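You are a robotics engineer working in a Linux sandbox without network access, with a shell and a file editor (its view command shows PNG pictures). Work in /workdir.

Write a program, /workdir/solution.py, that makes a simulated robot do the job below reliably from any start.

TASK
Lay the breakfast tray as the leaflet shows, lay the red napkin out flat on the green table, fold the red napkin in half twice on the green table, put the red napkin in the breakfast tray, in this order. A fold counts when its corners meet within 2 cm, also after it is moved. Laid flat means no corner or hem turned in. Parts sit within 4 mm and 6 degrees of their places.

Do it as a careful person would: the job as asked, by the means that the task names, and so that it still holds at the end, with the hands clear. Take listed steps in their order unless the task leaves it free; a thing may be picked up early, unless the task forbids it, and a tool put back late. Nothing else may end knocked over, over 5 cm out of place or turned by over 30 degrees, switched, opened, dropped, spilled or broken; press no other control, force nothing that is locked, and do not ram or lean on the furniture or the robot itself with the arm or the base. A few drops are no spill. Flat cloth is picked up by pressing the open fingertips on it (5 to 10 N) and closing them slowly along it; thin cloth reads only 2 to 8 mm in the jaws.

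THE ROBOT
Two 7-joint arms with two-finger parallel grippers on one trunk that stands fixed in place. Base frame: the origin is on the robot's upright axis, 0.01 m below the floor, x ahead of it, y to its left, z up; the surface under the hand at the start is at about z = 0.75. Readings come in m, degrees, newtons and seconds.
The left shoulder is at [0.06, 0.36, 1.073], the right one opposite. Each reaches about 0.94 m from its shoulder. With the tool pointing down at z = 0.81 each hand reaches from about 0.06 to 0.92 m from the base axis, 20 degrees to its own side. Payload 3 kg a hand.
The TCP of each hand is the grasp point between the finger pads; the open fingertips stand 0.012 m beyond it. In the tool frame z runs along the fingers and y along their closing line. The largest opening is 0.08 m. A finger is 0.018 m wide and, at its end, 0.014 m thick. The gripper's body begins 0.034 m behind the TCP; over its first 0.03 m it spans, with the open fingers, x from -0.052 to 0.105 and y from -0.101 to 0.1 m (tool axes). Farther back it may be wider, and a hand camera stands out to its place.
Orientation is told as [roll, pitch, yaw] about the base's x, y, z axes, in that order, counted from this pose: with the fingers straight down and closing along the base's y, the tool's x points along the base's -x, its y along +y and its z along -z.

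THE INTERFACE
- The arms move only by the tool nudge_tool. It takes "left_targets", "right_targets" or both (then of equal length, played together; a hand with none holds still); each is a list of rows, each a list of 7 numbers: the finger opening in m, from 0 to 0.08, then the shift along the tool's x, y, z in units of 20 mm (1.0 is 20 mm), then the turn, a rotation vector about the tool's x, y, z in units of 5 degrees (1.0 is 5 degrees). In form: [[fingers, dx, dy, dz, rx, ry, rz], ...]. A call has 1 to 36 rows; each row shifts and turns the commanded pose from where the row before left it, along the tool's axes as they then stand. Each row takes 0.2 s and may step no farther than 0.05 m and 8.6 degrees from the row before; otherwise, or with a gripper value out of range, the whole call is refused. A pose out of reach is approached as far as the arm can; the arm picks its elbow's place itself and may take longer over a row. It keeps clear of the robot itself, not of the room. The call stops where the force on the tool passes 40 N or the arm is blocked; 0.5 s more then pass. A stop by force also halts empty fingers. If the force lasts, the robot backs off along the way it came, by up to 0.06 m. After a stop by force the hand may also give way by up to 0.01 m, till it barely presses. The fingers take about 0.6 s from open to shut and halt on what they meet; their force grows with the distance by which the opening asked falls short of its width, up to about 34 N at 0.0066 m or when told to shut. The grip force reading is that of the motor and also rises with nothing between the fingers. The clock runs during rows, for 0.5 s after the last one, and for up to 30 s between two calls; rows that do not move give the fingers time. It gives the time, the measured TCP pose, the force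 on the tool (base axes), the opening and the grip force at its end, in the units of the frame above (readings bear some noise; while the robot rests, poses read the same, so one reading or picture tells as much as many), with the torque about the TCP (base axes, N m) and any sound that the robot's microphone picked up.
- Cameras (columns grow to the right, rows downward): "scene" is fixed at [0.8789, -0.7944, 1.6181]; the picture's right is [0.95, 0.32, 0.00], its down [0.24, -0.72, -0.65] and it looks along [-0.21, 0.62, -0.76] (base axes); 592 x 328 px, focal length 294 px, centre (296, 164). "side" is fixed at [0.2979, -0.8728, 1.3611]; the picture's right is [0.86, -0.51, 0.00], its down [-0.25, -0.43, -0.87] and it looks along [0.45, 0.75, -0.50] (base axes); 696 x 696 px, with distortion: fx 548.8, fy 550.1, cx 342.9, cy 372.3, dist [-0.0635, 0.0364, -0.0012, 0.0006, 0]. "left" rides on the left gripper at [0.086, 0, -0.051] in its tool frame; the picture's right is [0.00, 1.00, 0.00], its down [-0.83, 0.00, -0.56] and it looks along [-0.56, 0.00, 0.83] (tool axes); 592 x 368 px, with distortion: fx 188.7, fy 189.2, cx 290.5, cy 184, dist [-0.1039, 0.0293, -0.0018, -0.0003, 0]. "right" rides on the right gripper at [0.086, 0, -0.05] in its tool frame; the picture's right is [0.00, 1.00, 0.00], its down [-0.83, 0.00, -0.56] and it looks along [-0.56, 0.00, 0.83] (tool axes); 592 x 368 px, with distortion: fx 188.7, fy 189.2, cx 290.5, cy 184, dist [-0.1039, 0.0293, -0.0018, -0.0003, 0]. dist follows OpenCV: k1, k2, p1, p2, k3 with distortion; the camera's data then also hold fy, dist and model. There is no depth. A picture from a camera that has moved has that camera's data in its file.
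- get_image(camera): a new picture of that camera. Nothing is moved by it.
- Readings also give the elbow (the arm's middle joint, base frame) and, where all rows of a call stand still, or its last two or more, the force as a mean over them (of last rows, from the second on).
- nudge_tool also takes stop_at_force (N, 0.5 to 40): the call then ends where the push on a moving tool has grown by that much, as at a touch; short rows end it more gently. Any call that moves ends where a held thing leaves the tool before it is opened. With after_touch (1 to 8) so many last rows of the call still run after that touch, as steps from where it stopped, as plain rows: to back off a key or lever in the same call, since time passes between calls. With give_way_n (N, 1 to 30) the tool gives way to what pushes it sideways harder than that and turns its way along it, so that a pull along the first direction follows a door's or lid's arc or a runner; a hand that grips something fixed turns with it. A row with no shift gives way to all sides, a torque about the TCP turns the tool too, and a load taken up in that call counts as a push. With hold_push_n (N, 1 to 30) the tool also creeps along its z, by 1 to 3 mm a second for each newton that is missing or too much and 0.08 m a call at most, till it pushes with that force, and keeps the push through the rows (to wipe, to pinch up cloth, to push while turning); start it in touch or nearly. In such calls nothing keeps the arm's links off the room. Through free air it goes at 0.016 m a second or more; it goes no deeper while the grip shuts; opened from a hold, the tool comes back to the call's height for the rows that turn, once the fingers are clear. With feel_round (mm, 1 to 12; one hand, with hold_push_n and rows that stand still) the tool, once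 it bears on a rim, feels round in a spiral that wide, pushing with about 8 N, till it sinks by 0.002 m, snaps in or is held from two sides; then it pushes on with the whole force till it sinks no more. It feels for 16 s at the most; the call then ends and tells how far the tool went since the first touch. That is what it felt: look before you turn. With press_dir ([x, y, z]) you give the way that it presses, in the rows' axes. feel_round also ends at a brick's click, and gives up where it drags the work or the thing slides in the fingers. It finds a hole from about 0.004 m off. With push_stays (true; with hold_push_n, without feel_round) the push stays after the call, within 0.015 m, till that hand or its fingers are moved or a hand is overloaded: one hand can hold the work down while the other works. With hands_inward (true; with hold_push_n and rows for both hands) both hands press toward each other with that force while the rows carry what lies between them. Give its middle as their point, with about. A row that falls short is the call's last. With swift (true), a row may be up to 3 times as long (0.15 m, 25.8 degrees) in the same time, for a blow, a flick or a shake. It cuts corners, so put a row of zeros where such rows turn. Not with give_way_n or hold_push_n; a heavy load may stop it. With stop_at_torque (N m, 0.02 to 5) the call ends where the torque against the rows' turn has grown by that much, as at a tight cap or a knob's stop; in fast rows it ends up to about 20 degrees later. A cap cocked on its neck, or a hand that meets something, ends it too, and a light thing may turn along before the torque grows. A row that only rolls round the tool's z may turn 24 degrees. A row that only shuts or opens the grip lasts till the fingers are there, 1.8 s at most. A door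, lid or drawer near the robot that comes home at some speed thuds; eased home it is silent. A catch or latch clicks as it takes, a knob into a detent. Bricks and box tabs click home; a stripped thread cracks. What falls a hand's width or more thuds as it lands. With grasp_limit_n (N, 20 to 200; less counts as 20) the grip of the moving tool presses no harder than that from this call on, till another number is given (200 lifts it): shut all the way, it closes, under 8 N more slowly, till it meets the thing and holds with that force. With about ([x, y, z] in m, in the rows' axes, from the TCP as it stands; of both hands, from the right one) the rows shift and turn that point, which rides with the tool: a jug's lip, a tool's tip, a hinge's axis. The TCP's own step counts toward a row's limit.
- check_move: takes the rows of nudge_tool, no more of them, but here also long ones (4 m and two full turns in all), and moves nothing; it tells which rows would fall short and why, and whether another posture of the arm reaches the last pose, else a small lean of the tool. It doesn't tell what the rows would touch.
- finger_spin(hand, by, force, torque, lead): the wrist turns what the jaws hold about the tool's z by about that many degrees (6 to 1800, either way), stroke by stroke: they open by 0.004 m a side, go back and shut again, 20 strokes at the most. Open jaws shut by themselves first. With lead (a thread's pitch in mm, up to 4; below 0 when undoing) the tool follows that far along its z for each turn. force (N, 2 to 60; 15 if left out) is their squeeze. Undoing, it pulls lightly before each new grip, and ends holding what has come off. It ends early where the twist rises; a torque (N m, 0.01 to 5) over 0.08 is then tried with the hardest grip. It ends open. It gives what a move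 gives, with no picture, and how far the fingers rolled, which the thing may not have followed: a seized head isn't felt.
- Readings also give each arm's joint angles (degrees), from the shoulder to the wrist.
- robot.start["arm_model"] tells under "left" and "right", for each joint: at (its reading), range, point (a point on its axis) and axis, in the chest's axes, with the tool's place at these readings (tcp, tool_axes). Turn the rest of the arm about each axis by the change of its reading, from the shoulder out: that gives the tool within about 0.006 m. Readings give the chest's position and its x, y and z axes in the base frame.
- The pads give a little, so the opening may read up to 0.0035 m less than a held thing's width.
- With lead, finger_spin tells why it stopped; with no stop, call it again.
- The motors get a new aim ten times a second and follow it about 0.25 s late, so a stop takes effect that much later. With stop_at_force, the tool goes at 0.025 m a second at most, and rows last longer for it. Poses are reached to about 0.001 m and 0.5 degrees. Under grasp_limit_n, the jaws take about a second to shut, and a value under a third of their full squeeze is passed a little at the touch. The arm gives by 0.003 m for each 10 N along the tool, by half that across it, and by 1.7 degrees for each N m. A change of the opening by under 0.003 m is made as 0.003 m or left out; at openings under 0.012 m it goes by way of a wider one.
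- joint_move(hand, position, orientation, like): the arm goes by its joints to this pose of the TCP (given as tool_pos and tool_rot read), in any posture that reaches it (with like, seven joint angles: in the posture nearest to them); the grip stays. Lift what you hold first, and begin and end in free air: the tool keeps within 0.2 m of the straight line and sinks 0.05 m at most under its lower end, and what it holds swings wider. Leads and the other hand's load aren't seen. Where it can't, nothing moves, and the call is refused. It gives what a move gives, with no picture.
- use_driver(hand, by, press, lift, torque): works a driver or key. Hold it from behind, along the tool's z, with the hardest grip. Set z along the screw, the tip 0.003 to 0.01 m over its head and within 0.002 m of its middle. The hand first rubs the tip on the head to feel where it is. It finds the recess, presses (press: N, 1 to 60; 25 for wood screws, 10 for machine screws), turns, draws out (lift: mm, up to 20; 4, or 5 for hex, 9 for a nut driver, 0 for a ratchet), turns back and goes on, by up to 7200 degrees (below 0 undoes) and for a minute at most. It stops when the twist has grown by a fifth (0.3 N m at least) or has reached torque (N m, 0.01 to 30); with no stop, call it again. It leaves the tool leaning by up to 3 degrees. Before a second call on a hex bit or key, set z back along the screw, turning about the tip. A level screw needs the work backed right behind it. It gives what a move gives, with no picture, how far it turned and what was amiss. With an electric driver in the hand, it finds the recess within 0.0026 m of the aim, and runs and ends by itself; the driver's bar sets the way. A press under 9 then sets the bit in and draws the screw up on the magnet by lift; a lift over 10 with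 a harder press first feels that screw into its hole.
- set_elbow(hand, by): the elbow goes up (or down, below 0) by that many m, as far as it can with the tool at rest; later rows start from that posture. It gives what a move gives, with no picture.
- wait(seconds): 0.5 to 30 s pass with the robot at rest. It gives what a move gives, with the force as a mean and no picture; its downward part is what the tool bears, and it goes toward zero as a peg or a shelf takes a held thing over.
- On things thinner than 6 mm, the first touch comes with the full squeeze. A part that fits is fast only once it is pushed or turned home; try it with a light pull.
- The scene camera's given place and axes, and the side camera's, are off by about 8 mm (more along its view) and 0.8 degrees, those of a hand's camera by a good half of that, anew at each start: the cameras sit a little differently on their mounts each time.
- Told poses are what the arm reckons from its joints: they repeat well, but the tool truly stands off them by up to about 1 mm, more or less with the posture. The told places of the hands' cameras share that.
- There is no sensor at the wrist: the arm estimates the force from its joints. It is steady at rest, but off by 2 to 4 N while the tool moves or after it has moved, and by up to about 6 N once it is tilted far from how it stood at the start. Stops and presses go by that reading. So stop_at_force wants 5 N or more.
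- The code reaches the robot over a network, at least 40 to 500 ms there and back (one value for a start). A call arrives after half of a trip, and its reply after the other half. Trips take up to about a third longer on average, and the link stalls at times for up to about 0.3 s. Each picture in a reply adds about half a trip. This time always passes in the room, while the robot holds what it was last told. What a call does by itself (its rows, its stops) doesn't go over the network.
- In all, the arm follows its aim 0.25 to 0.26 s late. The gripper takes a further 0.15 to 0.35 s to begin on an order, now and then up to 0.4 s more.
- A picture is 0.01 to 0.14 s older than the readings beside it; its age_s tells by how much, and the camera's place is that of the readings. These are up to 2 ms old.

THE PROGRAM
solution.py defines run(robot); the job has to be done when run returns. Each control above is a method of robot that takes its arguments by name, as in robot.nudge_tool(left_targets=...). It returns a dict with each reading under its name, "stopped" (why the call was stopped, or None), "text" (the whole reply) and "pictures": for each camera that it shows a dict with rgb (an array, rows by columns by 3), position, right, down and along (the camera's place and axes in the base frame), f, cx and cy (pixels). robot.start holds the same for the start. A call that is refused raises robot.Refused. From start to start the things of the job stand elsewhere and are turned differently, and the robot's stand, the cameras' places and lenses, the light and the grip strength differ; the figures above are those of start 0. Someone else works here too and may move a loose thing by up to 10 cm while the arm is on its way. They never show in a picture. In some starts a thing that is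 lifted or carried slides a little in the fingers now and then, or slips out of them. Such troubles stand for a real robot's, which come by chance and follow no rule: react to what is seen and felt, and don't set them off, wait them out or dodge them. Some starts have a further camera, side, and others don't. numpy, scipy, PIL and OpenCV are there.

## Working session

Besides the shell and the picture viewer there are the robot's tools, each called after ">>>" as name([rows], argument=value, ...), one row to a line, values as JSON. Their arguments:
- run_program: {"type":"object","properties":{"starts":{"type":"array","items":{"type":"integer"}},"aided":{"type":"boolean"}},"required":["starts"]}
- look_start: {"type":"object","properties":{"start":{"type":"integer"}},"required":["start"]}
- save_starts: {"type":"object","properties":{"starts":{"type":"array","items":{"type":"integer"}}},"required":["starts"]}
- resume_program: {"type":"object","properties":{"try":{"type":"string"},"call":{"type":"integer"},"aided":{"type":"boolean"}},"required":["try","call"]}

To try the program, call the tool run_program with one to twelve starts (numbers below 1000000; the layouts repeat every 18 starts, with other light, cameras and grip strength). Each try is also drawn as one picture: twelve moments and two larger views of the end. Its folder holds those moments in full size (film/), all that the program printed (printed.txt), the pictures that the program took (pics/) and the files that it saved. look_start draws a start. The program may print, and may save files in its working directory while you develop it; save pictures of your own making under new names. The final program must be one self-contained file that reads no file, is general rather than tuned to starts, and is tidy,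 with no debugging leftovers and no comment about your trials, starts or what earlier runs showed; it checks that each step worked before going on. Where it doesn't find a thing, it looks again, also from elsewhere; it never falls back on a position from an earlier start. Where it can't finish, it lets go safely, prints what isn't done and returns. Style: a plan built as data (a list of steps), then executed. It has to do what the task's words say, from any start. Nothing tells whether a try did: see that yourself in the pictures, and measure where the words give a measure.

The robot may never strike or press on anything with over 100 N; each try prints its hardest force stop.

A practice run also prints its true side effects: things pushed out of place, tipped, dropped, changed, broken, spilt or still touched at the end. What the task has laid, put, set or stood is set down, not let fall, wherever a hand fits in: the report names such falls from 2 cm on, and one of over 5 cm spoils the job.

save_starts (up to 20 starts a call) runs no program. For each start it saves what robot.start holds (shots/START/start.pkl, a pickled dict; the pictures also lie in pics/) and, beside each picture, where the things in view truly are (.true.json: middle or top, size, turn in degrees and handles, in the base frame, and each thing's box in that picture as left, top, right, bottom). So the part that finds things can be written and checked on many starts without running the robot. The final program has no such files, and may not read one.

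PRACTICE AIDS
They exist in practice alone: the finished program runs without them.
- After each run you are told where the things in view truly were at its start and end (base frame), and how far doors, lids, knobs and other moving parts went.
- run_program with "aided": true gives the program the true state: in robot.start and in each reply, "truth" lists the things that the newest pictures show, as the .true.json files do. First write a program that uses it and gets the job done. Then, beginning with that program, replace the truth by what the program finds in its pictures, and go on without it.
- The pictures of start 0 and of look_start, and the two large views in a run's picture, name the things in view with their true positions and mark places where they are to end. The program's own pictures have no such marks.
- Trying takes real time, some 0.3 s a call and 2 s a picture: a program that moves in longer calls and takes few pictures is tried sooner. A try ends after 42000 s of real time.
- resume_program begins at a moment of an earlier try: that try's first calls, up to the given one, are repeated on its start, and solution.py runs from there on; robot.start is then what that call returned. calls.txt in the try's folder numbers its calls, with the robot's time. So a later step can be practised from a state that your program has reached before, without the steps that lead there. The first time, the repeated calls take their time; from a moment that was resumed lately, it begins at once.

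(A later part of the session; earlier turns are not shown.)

```bash
cd /workdir && cat src/20_shapes.py src/50_arms.py src/60_bench.py
```

```text
# ---------------------------------------------------------------- shapes of the things

# An outline is what edges a shape shows to an eye: points, tangents (the inside lies to their
# left) and for each the change of colour on the way out; a cue of zeros stands for any change.
Outline = namedtuple("Outline", "points tangents cues")
ANY_CHANGE, BRIGHTER, GREENER = (0.0, 0.0, 0.0), (0.33, 0.33, 0.33), (-0.62, 1.0, 0.0)

FINGERTIP, PALM = 0.012, 0.0325
OPEN = 0.08
PAD_EDGES = 0.001 * np.array([
    [[9.3, 49.1, 9.2], [9.3, 38.8, 9.0]], [[9.2, 49.2, -6.0], [9.2, 49.4, 8.9]],
    [[-8.9, 40.0, -5.5], [-8.9, 49.3, -5.5]], [[-8.0, 40.1, 0.7], [-9.0, 40.0, -5.7]],
    [[-5.9, 39.8, 11.3], [-7.8, 39.8, 7.6]]])
HAND_BODY = np.vstack([box((-0.019, 0.019), (-0.104, 0.104), (-0.06, -0.034), 0.016),
                       box((-0.032, 0.032), (-0.104, 0.104), (-0.11, -0.07), 0.03),
                       box((-0.052, -0.03), (-0.02, 0.02), (-0.083, -0.043), 0.016),
                       box((0.06, 0.108), (-0.02, 0.02), (-0.085, -0.046), 0.016),
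                       box((-0.05, 0.05), (-0.06, 0.06), (-0.26, -0.14), 0.045)])
LINE_OF_SIGHT = np.linspace([0.08, 0, -0.045], [0.03, 0, 0.0], 8)

TRAY_HALF = np.array([0.158, 0.124])
TRAY_TOP, TRAY_FLOOR = 0.018, 0.006
TRAY_BED, TRAY_BED_HALF = np.array([-0.034, 0.0, TRAY_FLOOR]), 0.118
WELLS = [(0.121, 0.080, 0.0265), (0.121, 0.020, 0.0215), (0.121, -0.036, 0.0225), (0.121, -0.088, 0.0175)]


def joined(pieces):
    """One outline from (points, tangents, cue) pieces."""
    return Outline(*(np.concatenate([np.broadcast_to(piece[k], piece[0].shape) for piece in pieces])
                     for k in range(3)))


def finger_points(gap):
    """Points that fill the two fingers, in the tool's frame."""
    one = np.vstack([box((-0.009, 0.009), (0, 0.014), (-0.006, FINGERTIP)),
                     box((-0.01, 0.01), (0.01, 0.027), (-0.034, -0.022))]) + [0, gap / 2, 0]
    return np.vstack([one, one * [1, -1, 1]])


def pad_outline(eye):
    """The black pads of the fully open fingers, in the tool's frame."""
    pieces = []
    for (a, b), side in product(PAD_EDGES, (1, -1)):
        mirror = np.array([1, side, 1])
        pieces.append((np.linspace(a, b, 9)[2:-2] * mirror, unit(b - a) * mirror * side, BRIGHTER))
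    return joined(pieces)


def tray_border(eye):
    pieces = []
    for out in map(heading, (0, 90, 180, 270)):
        along = np.cross(UP, out)
        depth, half = abs(out[:2]) @ TRAY_HALF, abs(along[:2]) @ TRAY_HALF - 0.01
        middle = out * depth + UP * (0.0 if eye @ out > depth else TRAY_TOP)
        pieces.append((np.linspace(middle - along * half, middle + along * half, 32), along, GREENER))
    return joined(pieces)


def well_rims(eye):
    rims = [(circle(radius, TRAY_TOP, 28), [x, y, 0]) for x, y, radius in WELLS]
    return joined([(points + middle, tangents, BRIGHTER) for (points, tangents), middle in rims])


def tray_outline(eye):
    return joined([tray_border(eye), well_rims(eye)])


class Part:
    """A round part. Its frame has the origin at half height and z along the axis."""

    def __init__(self, name, colour, pieces, grip_height, lying, rim=True):
        """pieces: convex stretches of the profile as (radius, height) in mm; lying: (tilt, height)."""
        pieces = [0.001 * np.array(piece, float) for piece in pieces]
        self.name, self.colour, self.lying, self.rim = name, colour, lying, rim
        self.profile = np.concatenate(pieces)
        self.radius, self.height = self.profile.max(axis=0)
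        self.grip = grip_height - self.height / 2
        self.skins = [np.concatenate([circle(r, z - self.height / 2, 60)[0] for r, z in piece])
                      for piece in pieces]
        self.skin = np.concatenate(self.skins)[::5]

    def width_at(self, z):
        return 2 * np.interp(z + self.height / 2, self.profile[:, 1], self.profile[:, 0])

    def sunk(self, depth):
        """What shows of the part when it sits that deep in a hollow."""
        twin = copy(self)
        floor = [-1, -1, depth - self.height / 2]
        twin.skins, twin.skin = [np.maximum(skin, floor) for skin in self.skins], np.maximum(self.skin, floor)
        return twin

    def outline(self, eye):
        sight = unit(-eye)
        across = unit(np.cross(sight, [0.36, 0.48, 0.8]))
        plane = np.array([across, np.cross(across, sight)]).T

        def flat(points):
            return (1000 * (points - eye) @ plane / ((points - eye) @ sight)[:, None]).astype(np.float32)

        hulls = [skin[cv2.convexHull(flat(skin), returnPoints=False)[:, 0]] for skin in self.skins]
        pieces = []
        for hull in hulls:
            loop = np.vstack([hull, hull[:1]])
            run = np.r_[0, np.cumsum(norm(np.diff(flat(loop), axis=0)))]
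            at = np.interp(np.linspace(0, run[-1], 56 // len(hulls), endpoint=False), run, range(len(loop)))
            k = at.astype(int)
            points = loop[k] + (loop[k + 1] - loop[k]) * (at - k)[:, None]
            steps = np.roll(points, -1, axis=0) - np.roll(points, 1, axis=0)
            shown = np.ones(len(points), bool)
            for other in (flat(h) for h in hulls if h is not hull):
                shown &= [cv2.pointPolygonTest(other, p.tolist(), False) < 0 for p in flat(points)]
            pieces.append((points[shown], unit(steps[shown]), ANY_CHANGE))
        if self.rim and eye[2] > self.height / 2:
            pieces.append((*circle(self.profile[-1, 0], self.height / 2, 32), ANY_CHANGE))
        return joined(pieces)


EGG_PROFILE = [(21.5 * np.sin(a) * (1 + 0.125 * np.cos(a)), 28.5 * (1 - np.cos(a)))
               for a in np.linspace(0, np.pi, 31)]
GLASS = Part("juice glass", "blue", [[(25, 0), (28, 82)]], 0.066, (88, 0.0265))
CUP = Part("egg cup", "white", [[(20, 0), (20, 13), (12, 18)], [(12, 18), (20, 30), (23.5, 52)]],
           0.043, (86, 0.0217))
JAR = Part("honey jar", "gold", [[(19, 0), (21, 2), (21, 45), (20.3, 46)]], 0.036, (90, 0.021))
SHAKER = Part("salt shaker", "white", [[(16, 0), (16, 58), (10, 63), (4, 64)]], 0.046, (90, 0.016), rim=False)
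EGG = Part("egg", "white", [EGG_PROFILE], 0.0335, (92, 0.0205), rim=False)
PARTS = (GLASS, CUP, JAR, SHAKER, EGG)
EGG_IN_REST = 0.036


# ---------------------------------------------------------------- moving the arms

ROW_TIME, MAX_ROWS = 0.2, 36
SIDE = {"left": 1.0, "right": -1.0}
MIDDLE_YAW = {"left": -60.0, "right": 60.0}
WRIST_BEHIND_TCP, WRIST_OFFSET, WRIST_REACH = 0.207, 0.088, (0.235, 0.705)
ELBOW_OUT = [-55, 35, 85, 105, -35, 80]
SQUEEZE, FIRM = 22, 200


def other(hand):
    return HANDS[1 - HANDS.index(hand)]


class Arms:
    """Moves the tools through poses given in the base frame, and takes the hands' pictures."""

    def __init__(self, robot):
        self.robot = robot
        self.state = robot.wait(seconds=0.5)
        self.aim = {hand: self.measured(hand) for hand in HANDS}
        self.gap = {hand: self.opening(hand) for hand in HANDS}
        self.mount = {}
        for hand in HANDS:
            picture = robot.get_image(camera=hand)["pictures"][hand]
            self.mount[hand] = Mount(inverse(tool_frame(self.aim[hand])) @ camera_frame(picture))
        chest = frame(np.array(self.state["chest axes"]).T, self.state["chest position"])
        self.shoulder = {"left": placed(chest, [0.06, 0.36, 0]), "right": placed(chest, [0.06, -0.36, 0])}

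    def measured(self, hand):
        return self.unwound(hand, np.r_[self.state[hand + "_tool_pos"], self.state[hand + "_tool_rot"]])

    def opening(self, hand):
        return float(np.clip(self.state[hand + "_finger_gap"], 0, OPEN))

    def is_gripping(self, hand):
        """Whether the fingers, told to shut, stay apart on something solid."""
        self.rest(1.5)
        return self.gap[hand] == 0 and self.opening(hand) > 0.015

    def force(self, hand):
        return np.array(self.state[hand + "_force"], float)

    @staticmethod
    def unwound(hand, p):
        """The pose with its yaw counted the way round that this wrist can turn."""
        return np.r_[p[:5], wrapped(p[5], MIDDLE_YAW[hand])]

    def ease(self, hand, p):
        """About how far the pose lies within the arm's range; below zero it is out of reach."""
        tool = tool_frame(p)
        pointing = tool[:3, 2]
        flange = tool[:3, 3] - WRIST_BEHIND_TCP * pointing - self.shoulder[hand]
        outward = unit(flange - (flange @ pointing) * pointing)
        stretch = norm(flange - WRIST_OFFSET * outward)
        twist = np.degrees(np.arctan2(tool[:3, 1] @ outward, -tool[:3, 0] @ outward))
        twist = abs(wrapped(twist + 45 * np.sign(MIDDLE_YAW[hand])))
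        forearm = np.degrees(np.arccos(np.clip((stretch ** 2 + 0.0476) / (0.786 * stretch), -1, 1)))
        bend = angle_between(flange - WRIST_OFFSET * outward, pointing) - forearm - 12
        return min(stretch - WRIST_REACH[0], WRIST_REACH[1] - stretch, (145 - twist) / 500, (bend + 22) / 500)

    def gap_between(self, poses):
        """About how far the hands, the wrists and the forearms stay apart in these poses."""
        limbs = []
        for hand, p in poses.items():
            flange = placed(tool_frame(p), [0, 0, -WRIST_BEHIND_TCP])
            arm = level_frame(at_height(flange, 0), bearing(flange - self.shoulder[hand]))
            limbs.append(placed(arm, np.vstack([[0, 0, 0], box((-0.36, -WRIST_OFFSET), (-0.07, 0), (0, 0), 0.05)])))
        hands = [placed(tool_frame(p), HAND_BODY) for p in poses.values()]
        return min(cdist(*hands).min(), cdist(*limbs).min() - 0.11)

    def spread_elbows(self):
        """Swing the elbows outward, so that the forearms keep apart; the tools end where they are."""
        for hand, p in self.aim.items():
            outward = SIDE[hand] * heading(bearing(p[:3] - self.shoulder[hand]) + 90)
            if (self.state[hand + "_elbow"] - self.shoulder[hand]) @ outward < 0.08:
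                self.state = self.robot.joint_move(hand=hand, position=p[:3].tolist(), orientation=p[3:].tolist(),
                                                   like=ELBOW_OUT + [self.state[hand + "_joint angles"][6]])
                self.aim[hand] = self.measured(hand)

    def steps(self, paths, speed):
        """For each hand, its aim and then one pose a row along its path; the hands keep time."""
        stops = {hand: [self.aim[hand]] + [self.unwound(hand, p) for p in path] for hand, path in paths.items()}
        legs = np.array([np.diff(way, axis=0) for way in stops.values()])
        rows = np.maximum(norm(legs[..., :3]) / (speed * ROW_TIME), abs(legs[..., 3:]).sum(-1) / 8.4)
        counts = np.maximum(np.ceil(rows.max(axis=0) - 1e-6), 1).astype(int)
        return {hand: np.vstack([way[0]] + [np.linspace(a, b, n + 1)[1:] for a, b, n in zip(way, way[1:], counts)])
                for hand, way in stops.items()}

    def rows(self, hand, poses):
        frames = [tool_frame(p) for p in poses]
        changes = [inverse(a) @ b for a, b in zip(frames, frames[1:])]
        return [np.r_[self.gap[hand], change[:3, 3] / 0.02,
                      Rotation.from_matrix(change[:3, :3]).as_rotvec(degrees=True) / 5].tolist()
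                for change in changes]

    def can_follow(self, paths):
        targets = {}
        for hand, poses in self.steps(paths, 0.24).items():
            some = np.unique(np.linspace(0, len(poses) - 1, MAX_ROWS).round().astype(int))
            targets[hand + "_targets"] = self.rows(hand, poses[some])
        return "would fall short" not in self.robot.check_move(**targets)["text"]

    def follow(self, paths, speed, **options):
        """Play the paths; gives why the robot stopped on the way, or None."""
        steps = self.steps(paths, speed)
        for first in range(0, len(next(iter(steps.values()))) - 1, MAX_ROWS):
            chunk = {hand: poses[first:first + MAX_ROWS + 1] for hand, poses in steps.items()}
            self.state = self.robot.nudge_tool(
                **{hand + "_targets": self.rows(hand, poses) for hand, poses in chunk.items()}, **options)
            arrived = [self.take_aim(hand, poses) for hand, poses in chunk.items()]
            if self.state["stopped"] or not all(arrived):
                return self.state["stopped"] or "the arm fell short"
        return None

    def take_aim(self, hand, poses):
        """Keep track of the commanded pose after a call; tells whether the tool got to the last pose."""
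        now = self.measured(hand)
        miss = now - poses[-1]
        close = norm(miss[:3]) < 0.003 and norm(miss[3:]) < 1.5 and not self.state["stopped"]
        self.aim[hand] = poses[-1] + (0.15 if close else 1.0) * miss
        return norm(miss[:3]) < 0.012 and norm(miss[3:]) < 5

    def move(self, paths, speed=0.24, **options):
        stopped = self.follow(paths, speed, **options)
        if stopped:
            raise Setback(stopped)

    def go(self, hand, *poses, speed=0.24):
        self.move({hand: poses}, speed)

    def touch(self, hand, goal, force=6, speed=0.012):
        """Move toward the goal till the tool meets something; tells whether it did."""
        return self.follow({hand: [goal]}, speed, stop_at_force=force) is not None

    def jaws(self, gaps, rows=1, pause=0, slides=None, **options):
        """After a pause of rows, bring the fingers of these hands to these openings over so many rows,
        while the hands slide that far along their closing lines."""
        targets = {}
        for hand, gap in gaps.items():
            table = np.zeros((pause + rows, 7))
            table[:, 0] = np.r_[[self.gap[hand]] * pause, np.linspace(self.opening(hand), gap, rows + 1)[1:]]
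            table[pause:, 2] = slides[hand] / rows / 0.02 if slides else 0
            targets[hand + "_targets"] = table.tolist()
        self.state = self.robot.nudge_tool(**targets, **options)
        self.gap.update(gaps)
        self.aim.update({hand: self.measured(hand) for hand in slides or ()})

    def rest(self, seconds):
        self.state = self.robot.wait(seconds=seconds)

    def look(self, hand):
        return View(self.robot.get_image(camera=hand)["pictures"][hand], self.mount[hand], self.opening(hand))


# ---------------------------------------------------------------- the workplace

TALL, LOW, HEAP = 0.28, 0.02, 0.07
OVER_THINGS = 0.13
STANDPOINTS = [[(0.0, 0.0, 0.34), (0.09, 0.08, 0.34)],
               [(-0.06, -0.08, 0.3), (0.12, 0.0, 0.24)],
               [(-0.05, 0.14, 0.24), (0.12, 0.15, 0.24), (0.0, -0.12, 0.34)]]


class Bench:
    """The arms, and what is known of the table and of the things on it."""

    def __init__(self, robot):
        self.robot, self.arms = robot, Arms(robot)
        self.table = self.table_half = self.tray = self.chart = self.heights = None
        self.views, self.parts, self.laid = [], {}, set()
        self.napkin, self.crease, self.last_pinches = None, 0.0, []

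    @property
    def top(self):
        return self.table[2, 3]

    def get_bearings(self):
        """Find the table and the tray, and calibrate the hands' cameras."""
        arms = self.arms
        if min(arms.gap.values()) < OPEN:
            arms.jaws(dict.fromkeys(HANDS, OPEN))
        first = [arms.look(hand) for hand in HANDS]
        scene = View(self.robot.get_image(camera="scene")["pictures"]["scene"])
        self.table, self.table_half = find_table(first + [scene], 0.75)
        views = self.look_from_above()
        for pair in zip(first, views):
            calibrate_on_pads(pair)
        self.table, self.table_half = find_table(views, self.top)
        tray = find_tray(views, Chart(views, self.table, self.table_half - 0.02, 0.003))
        views += self.look_at_tray(tray)
        self.tray = calibrate_on_tray(views, tray)
        if support(views[2:], tray_outline, self.tray)[0] < 0.3:
            raise Setback("the tray could not be measured")
        self.table, self.table_half = find_table(views[:2], self.tray[2, 3])
        self.map_table(views[:2])

    def look_from_above(self, ahead=0.0, aside=0.0, height=0.34):
        x, y = min(self.table[0, 3] - 0.08, 0.56) + ahead, self.table[1, 3] + 0.02 + aside
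        self.travel({hand: pose([x - (hand == "right") * max(ahead, 0), y + 0.24 * SIDE[hand], self.top + height],
                                0, 20) for hand in HANDS})
        return [self.arms.look(hand) for hand in HANDS]

    def look_at_tray(self, tray):
        views = []
        for point, yaw, lean in (([0.05, 0, 0.15], 0, 15), ([0.06, 0.05, 0.13], 60, 0)):
            self.arms.go("right", pose(placed(tray, point), bearing(tray[:, 0]) + yaw, lean))
            views.append(self.arms.look("right"))
        return views

    def survey(self, standpoints):
        """Look over the whole table, measure the tray and chart what stands where."""
        views = [view for standpoint in standpoints for view in self.look_from_above(*standpoint)]
        if support(views, tray_border, self.tray)[0] < 0.4:
            tray = find_tray(views, Chart(views, self.table, self.table_half - 0.02, 0.003))
            tray[2, 3] = self.top
            self.note_tray(tray)
        close = self.look_at_tray(self.tray)
        for view, part in product(close, self.laid):
            view.ignore(placed(self.parts[part], part.skin))
        _, tray = best_shift(close, tray_outline, self.tray, square_of_shifts(0.006, 0.001))
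        self.note_tray(refined(close, tray_outline, tray, [0.003, 0.003, 0, 0, 0, 1], (4, 2)))
        self.map_table(views)

    def note_tray(self, tray):
        for part in self.laid:
            self.parts[part] = tray @ inverse(self.tray) @ self.parts[part]
        self.tray = tray

    def map_table(self, views):
        """Chart the table: how high the tray, the leaflet and other things stand on it."""
        self.views = views
        self.chart = chart = Chart(views, self.table, self.table_half - 0.012, 0.003)
        in_tray = placed(inverse(self.tray), chart.points)[..., :2]
        self.on_tray = (abs(in_tray) < TRAY_HALF + 0.004).all(-1)
        hollow = (abs(in_tray - TRAY_BED[:2]) < TRAY_BED_HALF).all(-1)
        hollow |= np.any([norm(in_tray - well[:2]) < 0.004 for well in WELLS], axis=0)
        self.ground = np.select([hollow, self.on_tray], [TRAY_FLOOR, TRAY_TOP])
        others = ~chart.bare & ~chart.cloth & ~self.on_tray
        self.tall = others & (chart.distance_to(chart.opened(others, 0.05)) < 0.025)
        leaning = np.minimum(LOW + 3.2 * chart.cell * np.cumsum(self.tall, axis=0), TALL)
        self.fixed = np.select([self.tall, chart.opened(others, 0.006)], [leaning, LOW], self.ground)
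        self.note_heights()

    def note_heights(self, without=None):
        """Make the maps of what a hand must stay above: with a narrow and with a wide berth."""
        heights = self.fixed.astype(np.float32)
        for part, where in sorted(self.parts.items(), key=lambda item: item[0] is not without):
            skin = placed(where, part.skin)
            apart = norm((self.chart.points - where[:3, 3])[..., :2]) - norm((skin - where[:3, 3])[:, :2]).max()
            if part is not without:
                heights[apart < 0] = skin[:, 2].max() - self.top
            elif skin[:, 2].min() < self.top + 0.003:
                heights[(apart < 0.03) & ~self.tall & ~self.on_tray] = 0
        self.heights = [cv2.dilate(heights, cv2.getStructuringElement(cv2.MORPH_ELLIPSE, (n, n))) for n in (3, 7, 13)]

    def clearance(self, points, berth=0):
        return (points[..., 2] - self.top - self.chart.read(self.heights[berth], points)).min()

    def room(self, hand, p):
        """By how much the pose is within reach and the hand's body clear of things."""
        return min(self.arms.ease(hand, p), self.clearance(placed(tool_frame(p), HAND_BODY), 1) - 0.008)

    def reaching(self, hand, point, yaw):
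        """The pose at this point with the fingers down, or leaning no more than it takes to have room there."""
        upright, outward = pose(point, yaw), point - self.arms.shoulder[hand]
        if self.room(hand, upright) > 0.01:
            return upright
        poses = [pose(point, yaw, lean) for lean in sorted(range(-18, 25, 3), key=abs)]
        if point[2] > self.top + 0.09 and norm(outward[:2]) > 0.5:
            poses += [tipped(upright, outward, tilt) for tilt in range(3, 61, 3)]
        return max(poses, key=lambda p: min(self.room(hand, p), 0.01))

    def route(self, hand, goal, height):
        """Up, across and down to the goal, in a bow toward the robot if something tall is in the way."""
        start, goal = self.arms.aim[hand], self.arms.unwound(hand, goal)
        up, over = (at_height(p, max(p[2], self.top + height)) for p in (start, goal))
        for bow in (0.0, 0.06, 0.12, 0.2):
            back = np.r_[-bow * self.table[:3, 0], 0, 0, 0]
            way = [up, 0.8 * up + 0.2 * over + back, 0.2 * up + 0.8 * over + back, over]
            passed = np.vstack([np.linspace(a, b, 8)[1:] for a, b in zip(way, way[1:])])[2:-3]
            if self.heights is None or min(self.clearance(placed(tool_frame(p), HAND_BODY), 1) for p in passed) > 0:
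                break
        return way + [goal]

    def travel(self, goals, height=OVER_THINGS, speed=0.24):
        self.arms.move({hand: self.route(hand, goal, height) for hand, goal in goals.items()}, speed)

    def parked(self, hand):
        return pose([0.36, 0.54 * SIDE[hand], self.top + 0.34])

    def send(self, hand, goal, **options):
        """Bring one hand to the goal and the other one out of its way."""
        idle = other(hand)
        if norm(self.arms.aim[idle][:2] - goal[:2]) < 0.3:
            self.travel({idle: self.parked(idle)})
        self.travel({hand: goal, idle: self.parked(idle)}, **options)
```

```bash
cd /workdir && cat src/80_cloth.py src/85_lift.py
```

```text
# ---------------------------------------------------------------- seeing the napkin

NAPKIN = 0.36
EDGE_STEP = 0.002
SQUARE_ENOUGH = 0.3

# A corner's sides are the directions in which the outline leaves it: onward and backward.
# Its squareness, from 0 to 1, is how much it looks like one of the napkin's own corners lying flat.
Corner = namedtuple("Corner", "point sides squareness")
# A quadrangle's corners are front left, back left, back right and front right; each side follows its corner.
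Quadrangle = namedtuple("Quadrangle", "corners sides stray")


def line_through(points):
    middle = points.mean(axis=0)
    direction = np.linalg.svd(points - middle, full_matrices=False)[2][0]
    return middle, direction * np.sign(direction @ (points[-1] - points[0]))


def crossing(first, second):
    """Where two lines meet, each a point and a direction."""
    (a, along_a), (b, along_b) = first, second
    return a + along_a * np.linalg.lstsq(np.c_[along_a, -along_b], b - a, rcond=None)[0][0]


class Sheet:
    """The napkin's outline as it shows from above."""

    def __init__(self, bench, views):
        surface = shifted(bench.table, [0, 0, 0.002, 0, 0, 0])
        self.chart = chart = Chart(views, surface, bench.table_half + 0.05, 0.002)
        red = chart.opened(chart.closest["red"] & ~chart.bare, 0.002)
        blurred = chart.closest["wood"] & (chart.distance_to(chart.bare) < 0.007) & (chart.distance_to(red) < 0.007)
        found = patches(ndimage.binary_fill_holes(~chart.opened(~(red | blurred), 0.004)))
        if not found or found[0].sum() * chart.cell ** 2 < 0.05 * NAPKIN ** 2:
            raise Setback("the napkin is nowhere to be seen")
        self.mask = found[0]
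        self.middle = at_height(chart.points[self.mask].mean(axis=0), bench.top)
        self.edge = self.sharpened(self.traced())
        self.depth = chart.depth_in(self.mask)
        shade = np.log(chart.rgb[..., 0] + 10)
        self.creases = abs(cv2.GaussianBlur(shade, (0, 0), 1) - cv2.GaussianBlur(shade, (0, 0), 2))
        angles = angle_between(*(np.roll(self.edge, k, axis=0) - self.edge for k in (14, -14)))
        peaks = (angles == ndimage.minimum_filter1d(angles, 21, mode="wrap")) & (angles < 150)
        corners = [self.corner_at(k) for k in np.flatnonzero(peaks)]
        self.corners = [c for c in corners if np.cross(*c.sides)[2] > 0]

    def traced(self):
        """Evenly spaced points counter-clockwise round the mask."""
        cells = cv2.findContours(self.mask.astype(np.uint8), cv2.RETR_EXTERNAL, cv2.CHAIN_APPROX_NONE)[0][0]
        loop = ndimage.gaussian_filter1d(self.chart.point(cells[:, 0, ::-1]), 1, axis=0, mode="wrap")
        run = np.r_[0, np.cumsum(norm(np.diff(loop, axis=0)))]
        return np.array([np.interp(np.arange(0, run[-1], EDGE_STEP), run, c) for c in loop.T]).T

    def sharpened(self, edge):
        """The outline moved to where the colour is midway between the napkin's and that of the ground."""
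        out = np.cross(unit(np.roll(edge, -2, axis=0) - np.roll(edge, 2, axis=0)), UP)
        across = edge[:, None] + out[:, None] * np.linspace(-0.0075, 0.0075, 16)[:, None]
        r, g, _ = sample(self.chart.rgb, self.chart.cells(across)[..., ::-1]).T
        redness = (r - g) / (r + g + 10)
        share = np.clip((redness - redness[-1] + 0.005) / (abs(redness[0] - redness[-1]) + 0.01), 0, 1)
        return edge + out * 0.016 * (share.mean(axis=0)[:, None] - 0.5)

    def corner_at(self, k):
        """The corner at this point of the outline, judged near its tip and, as that may be bent, farther off."""
        near = (norm(self.chart.points - self.edge[k]) < 0.08) & (self.depth > 0.009)
        roughness = max(np.percentile(self.creases[near], 95) - 0.015, 0) if near.any() else 0.1
        readings = []
        for first, last, trust in ((4, 24, 1.0), (18, 42, 0.75)):
            runs = [self.edge[(k + way * np.arange(first, last)) % len(self.edge)] for way in (1, -1)]
            lines = [line_through(run) for run in runs]
            meeting, sides = crossing(*lines), np.array([along for _, along in lines])
            waviness = max(norm(np.cross(run - middle, along)).max() for run, (middle, along) in zip(runs, lines))
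            flaws = [(angle_between(*sides) - 90) / 18, norm(meeting - self.edge[k]) / (first * EDGE_STEP),
                     waviness / 0.006, roughness / 0.025]
            squareness = trust * np.exp(-norm(flaws) ** 2)
            if squareness > SQUARE_ENOUGH or not readings:
                readings.append(Corner(meeting if squareness > SQUARE_ENOUGH else self.edge[k], sides, squareness))
        return max(readings, key=lambda corner: corner.squareness)

    def quadrangle(self, facing):
        """The four-sided figure closest to the outline, with its front about toward this heading."""
        rough, _ = self.chart.rectangle(self.mask)
        rough = level_frame(rough[:3, 3], wrapped(bearing(rough[:, 0]), facing, 90))
        tips = (placed(inverse(rough), self.edge) @ np.array([heading(a) for a in (45, 135, 225, 315)]).T).argmax(axis=0)
        starts, ends, strays = [], [], []
        for first, last in zip(tips, np.roll(tips, -1)):
            side = np.roll(self.edge, -first, axis=0)[8:max((last - first) % len(self.edge) - 8, 12)]
            middle, along = line_through(side)
            out = np.cross(along, UP)
            offsets = (side - middle) @ out
            starts.append((middle + out * np.median(offsets[:20]), along))
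            ends.append((middle + out * np.median(offsets[-20:]), along))
            strays.append(abs(offsets).max())
        corners = np.array([crossing(starts[k], ends[k - 1]) for k in range(4)])
        return Quadrangle(corners, norm(np.roll(corners, -1, axis=0) - corners),
                          max(*strays, *cdist(corners, self.edge).min(axis=1)))

    def pinch_site(self, point, yaw, gap, astride):
        """The place nearest to the point where both open fingertips stand on the cloth, or astride it; or None."""
        sites = point + square_of_shifts(0.072, 0.002)
        between, *tips = (self.chart.read(self.depth, sites + side * (gap / 2 + 0.007) * heading(yaw + 90))
                          for side in (0, -1, 1))
        if astride:
            sites = sites[(between > 0.011) & (np.maximum(*tips) < -0.011) & (norm(sites - point) > 0.025)]
        else:
            sites = sites[(between > 0.011) & (np.minimum(*tips) > 0.011)]
        return sites[norm(sites - point).argmin()] if len(sites) else None


def is_rectangle(quadrangle, length, width, tolerance):
    return quadrangle.stray < tolerance and abs(quadrangle.sides - [length, width] * 2).max() < 1.5 * tolerance


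def look_at_napkin(bench):
    """Look down from both sides on where the napkin was last; if it isn't there, find it and look again."""
    arms = bench.arms
    arms.gap.update(dict.fromkeys(HANDS, OPEN))
    yaw = bearing(bench.table[:, 0])
    for _ in range(3):
        if bench.napkin is None:
            views = [view for standpoint in STANDPOINTS[0] for view in bench.look_from_above(*standpoint)]
            bench.napkin = Sheet(bench, views).middle
        expected, bench.napkin = bench.napkin, None
        above = np.r_[np.clip(expected[:2], (0.4, -0.13), (0.66, 0.16)), bench.top + 0.36]
        bench.travel({hand: bench.reaching(hand, above + 0.19 * side * heading(yaw + 90), yaw - 90 * side)
                      for hand, side in SIDE.items()})
        arms.spread_elbows()
        sheet = Sheet(bench, [arms.look(hand) for hand in HANDS])
        bench.napkin = sheet.middle
        if norm(sheet.middle - expected) < 0.12:
            return sheet
    raise Setback("the napkin does not stay where it is")


# ---------------------------------------------------------------- holding the napkin

ARM_RANGE = (0.28, 0.83)
ARMS_APART = 0.025
CLOTH_READS = 0.001
SPLAY = 0.02
PINCH_PUSH, RESTING_PUSH = 9, 5

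# A pinch's pose is that of the open fingers on the cloth. As they shut, the one on the tool's
# +y or -y side may keep its place: then still is 1 or -1, else 0.
Pinch = namedtuple("Pinch", "pose gap still")
# How cloth is laid down: how long and wide it lies, how far the hands go while it sinks and how high they end.
Drape = namedtuple("Drape", "length width run height")


def find_lane(bench, stance, drape, facings):
    """The place to end a lay in with the most room for the cloth and for hands that stand like this.

    Also gives how tight it is there: above 1, something hardly fits.
    """
    chart = bench.chart
    bench.note_heights()
    things, tall_things = (-chart.depth_in(bench.heights[0] > height) for height in (0.003, 0.03))
    ends = chart.points[::3, ::3].reshape(-1, 1, 3)
    options = []
    for facing in facings:
        lane, forward = level_frame([0, 0, 0], facing), level_frame([0, 0, 0], wrapped(facing, 0, 180))
        across = (-drape.width / 2, drape.width / 2)
        lying, swept = (ends + placed(lane, box((0.015 - length, 0.015), across, (0, 0), 0.03)[::2])
                        for length in (drape.length, drape.run + 0.03))
        margins = [(bench.table_half - 0.012 - abs(placed(inverse(bench.table), lying)[..., :2])).min(axis=1),
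                   chart.read(things, lying, 1), chart.read(tall_things, swept, 1)]
        for hand, p in stance.items():
            tool = forward @ tool_frame(p)
            for back, leeway in ((0, 0), (drape.length - 0.03, 0), (drape.run, 0.06)):
                moved = ends - back * heading(facing)
                stretch = norm((moved + tool[:3, 3] - bench.arms.shoulder[hand])[..., :2])
                margins += [stretch + leeway - ARM_RANGE[0], ARM_RANGE[1] + leeway - stretch,
                            chart.read(tall_things, moved + placed(tool, HAND_BODY[::7]), 1) + 0.02 + leeway]
        tightness = sum(np.exp(-margin.min(axis=1) / 0.015) for margin in margins)
        tightness += 12 * (ends[:, 0, 1] - drape.length / 2 * lane[1, 0]) ** 2
        options.append((np.r_[ends[tightness.argmin(), 0, :2], drape.height, facing], tightness.min()))
    return min(options, key=lambda option: option[1])


def behind(place, back, height):
    return np.r_[place[:2] - back * heading(place[3])[:2], height, place[3]]


class Lift:
    """Pinches that are led as one. A place tells where their middle is: [x, y, height, heading]."""

    def __init__(self, bench, pinches, facing):
        self.bench, self.arms, self.pinches = bench, bench.arms, pinches
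        self.take_offsets({hand: p + np.r_[still * gap / 2 * heading(p[5] + 90), 0, 0, 0]
                           for hand, (p, gap, still) in pinches.items()}, facing)

    def take_offsets(self, poses, facing):
        middle = np.mean([p[:3] for p in poses.values()], axis=0)
        self.place = np.r_[middle - UP * self.bench.top, facing]
        self.offsets = {hand: carried(p, inverse(level_frame(middle, facing))) for hand, p in poses.items()}

    def stance(self):
        """The hands' poses about their middle when they stand side by side."""
        about_turn = level_frame([0, 0, 0], self.place[3] - wrapped(self.place[3], 0, 180))
        return {hand: carried(p, about_turn) for hand, p in self.offsets.items()}

    def poses(self, place):
        motion = level_frame(place[:3] + UP * self.bench.top, place[3])
        poses = {hand: carried(p, motion) for hand, p in self.offsets.items()}
        return {hand: self.bench.reaching(hand, p[:3], p[5]) for hand, p in poses.items()}

    def paths(self, *places):
        stops = [self.place, *places]
        passed = [self.poses(place) for a, b in zip(stops, stops[1:])
                  for place in np.linspace(a, b, int(max(norm((b - a)[:3]) / 0.1, abs(b - a)[3] / 12)) + 2)[1:]]
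        return {hand: [poses[hand] for poses in passed] for hand in self.offsets}

    def lead(self, *places, speed=0.12, **options):
        self.arms.move(self.paths(*places), speed, **options)
        self.place = places[-1]

    def is_possible(self, *places):
        """Whether the arms can get to the pinches and on through these places, clear of each other."""
        paths = self.paths(*places)
        if any(self.arms.gap_between(dict(zip(paths, poses))) < ARMS_APART for poses in zip(*paths.values())):
            return False
        return self.arms.can_follow({hand: [raised(pinch.pose, 0.1), pinch.pose] + paths[hand]
                                     for hand, pinch in self.pinches.items()})

    def look_closely(self):
        """The napkin as it shows from not far above the pinches."""
        self.bench.travel({hand: raised(pinch.pose, 0.15) for hand, pinch in self.pinches.items()})
        return Sheet(self.bench, [self.arms.look(hand) for hand in self.pinches])

    def touch_down(self):
        self.arms.follow({hand: [at_height(self.arms.aim[hand], self.bench.top + FINGERTIP + 0.005)]
                          for hand in self.pinches}, 0.025, stop_at_force=7)

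    def approach(self):
        """Set the open fingertips on the cloth."""
        bench, arms = self.bench, self.arms
        arms.gap.update({hand: pinch.gap for hand, pinch in self.pinches.items()})
        arms.move({hand: [bench.reaching(hand, arms.aim[hand][:3], self.pinches[hand].pose[5])
                          if hand in self.pinches else bench.parked(hand)] for hand in HANDS})
        bench.travel({hand: raised(pinch.pose, 0.04) for hand, pinch in self.pinches.items()})
        self.touch_down()

    def take(self):
        """Press the open fingertips on the cloth, close them slowly along it and make sure that they hold it."""
        arms = self.arms
        self.approach()
        arms.jaws(dict.fromkeys(self.pinches, 0.0), 12, 7,
                  {hand: still * gap / 2 for hand, (_, gap, still) in self.pinches.items()},
                  hold_push_n=PINCH_PUSH, grasp_limit_n=FIRM)
        arms.follow({hand: [raised(arms.aim[hand], 0.008)] for hand in self.pinches}, 0.02)
        missed = [pinch.pose for hand, pinch in self.pinches.items() if arms.opening(hand) < CLOTH_READS]
        if missed:
            self.bench.last_pinches += missed
            self.unpinch()
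            self.withdraw()
            raise Setback("the fingers did not catch the napkin")

    def check(self):
        if min(self.arms.opening(hand) for hand in self.pinches) < CLOTH_READS:
            raise Setback("the napkin slipped from the fingers")

    def shake(self, stroke):
        arms = self.arms
        arms.move({hand: [arms.aim[hand] + np.r_[stroke, 0, 0, 0], arms.aim[hand]] * 2 for hand in self.pinches},
                  0.74, swift=True)

    def set_apart(self, distance):
        for p in self.offsets.values():
            p[:2] = 0, np.sign(p[1]) * distance / 2

    def stretch(self):
        """Move the hands apart till the cloth between them is taut, then ease it a little; gives their distance."""
        self.set_apart(0.48)
        self.arms.follow(self.paths(self.place), 0.008, stop_at_force=5)
        distance = norm((self.arms.measured("left") - self.arms.measured("right"))[:3]) - 0.01
        self.set_apart(distance)
        self.lead(self.place)
        return distance

    def lay(self, lane, drape, speed):
        """Let the hanging hem graze the table, then sink while going ahead, so that the cloth trails out flat."""
        self.bench.napkin = at_height(behind(lane, drape.length / 2, 0)[:3], self.bench.top)
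        self.lead(behind(lane, drape.run, drape.length + 0.025), speed=0.2)
        self.arms.rest(1.5)
        self.lead(behind(lane, drape.length + 0.02, drape.length - 0.01), behind(lane, 0.02, drape.height + 0.005),
                  lane, speed=speed)

    def unpinch(self):
        """Open the fingers while they press, which smooths their pleat out."""
        self.touch_down()
        self.arms.jaws({hand: pinch.gap for hand, pinch in self.pinches.items()}, 10, 5,
                       {hand: -still * gap / 2 for hand, (_, gap, still) in self.pinches.items()},
                       hold_push_n=RESTING_PUSH)

    def let_go_of_hem(self, distance):
        """Land moving back and inward, which splays the drooping corners; then open, and draw the slack out."""
        self.set_apart(distance - 2 * SPLAY)
        self.lead(behind(self.place, SPLAY, FINGERTIP + 0.01), speed=0.05)
        self.unpinch()
        lane = level_frame([0, 0, 0], self.place[3])
        self.arms.move({hand: [self.arms.aim[hand] + np.r_[placed(lane, [2 * SPLAY, np.sign(p[1]) * SPLAY, 0]), 0, 0, 0]]
                        for hand, p in self.offsets.items()}, 0.03, hold_push_n=RESTING_PUSH)

    def push_over(self):
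        """Open the fingers and lay the ridge that stood between them over to the front."""
        self.arms.jaws(dict.fromkeys(self.pinches, 0.03), 3)
        self.lead(behind(self.place, -0.04, 0.03), speed=0.06)
        self.withdraw()

    def withdraw(self):
        self.arms.move({hand: [raised(self.arms.aim[hand], 0.06)] for hand in self.pinches}, 0.08)
```

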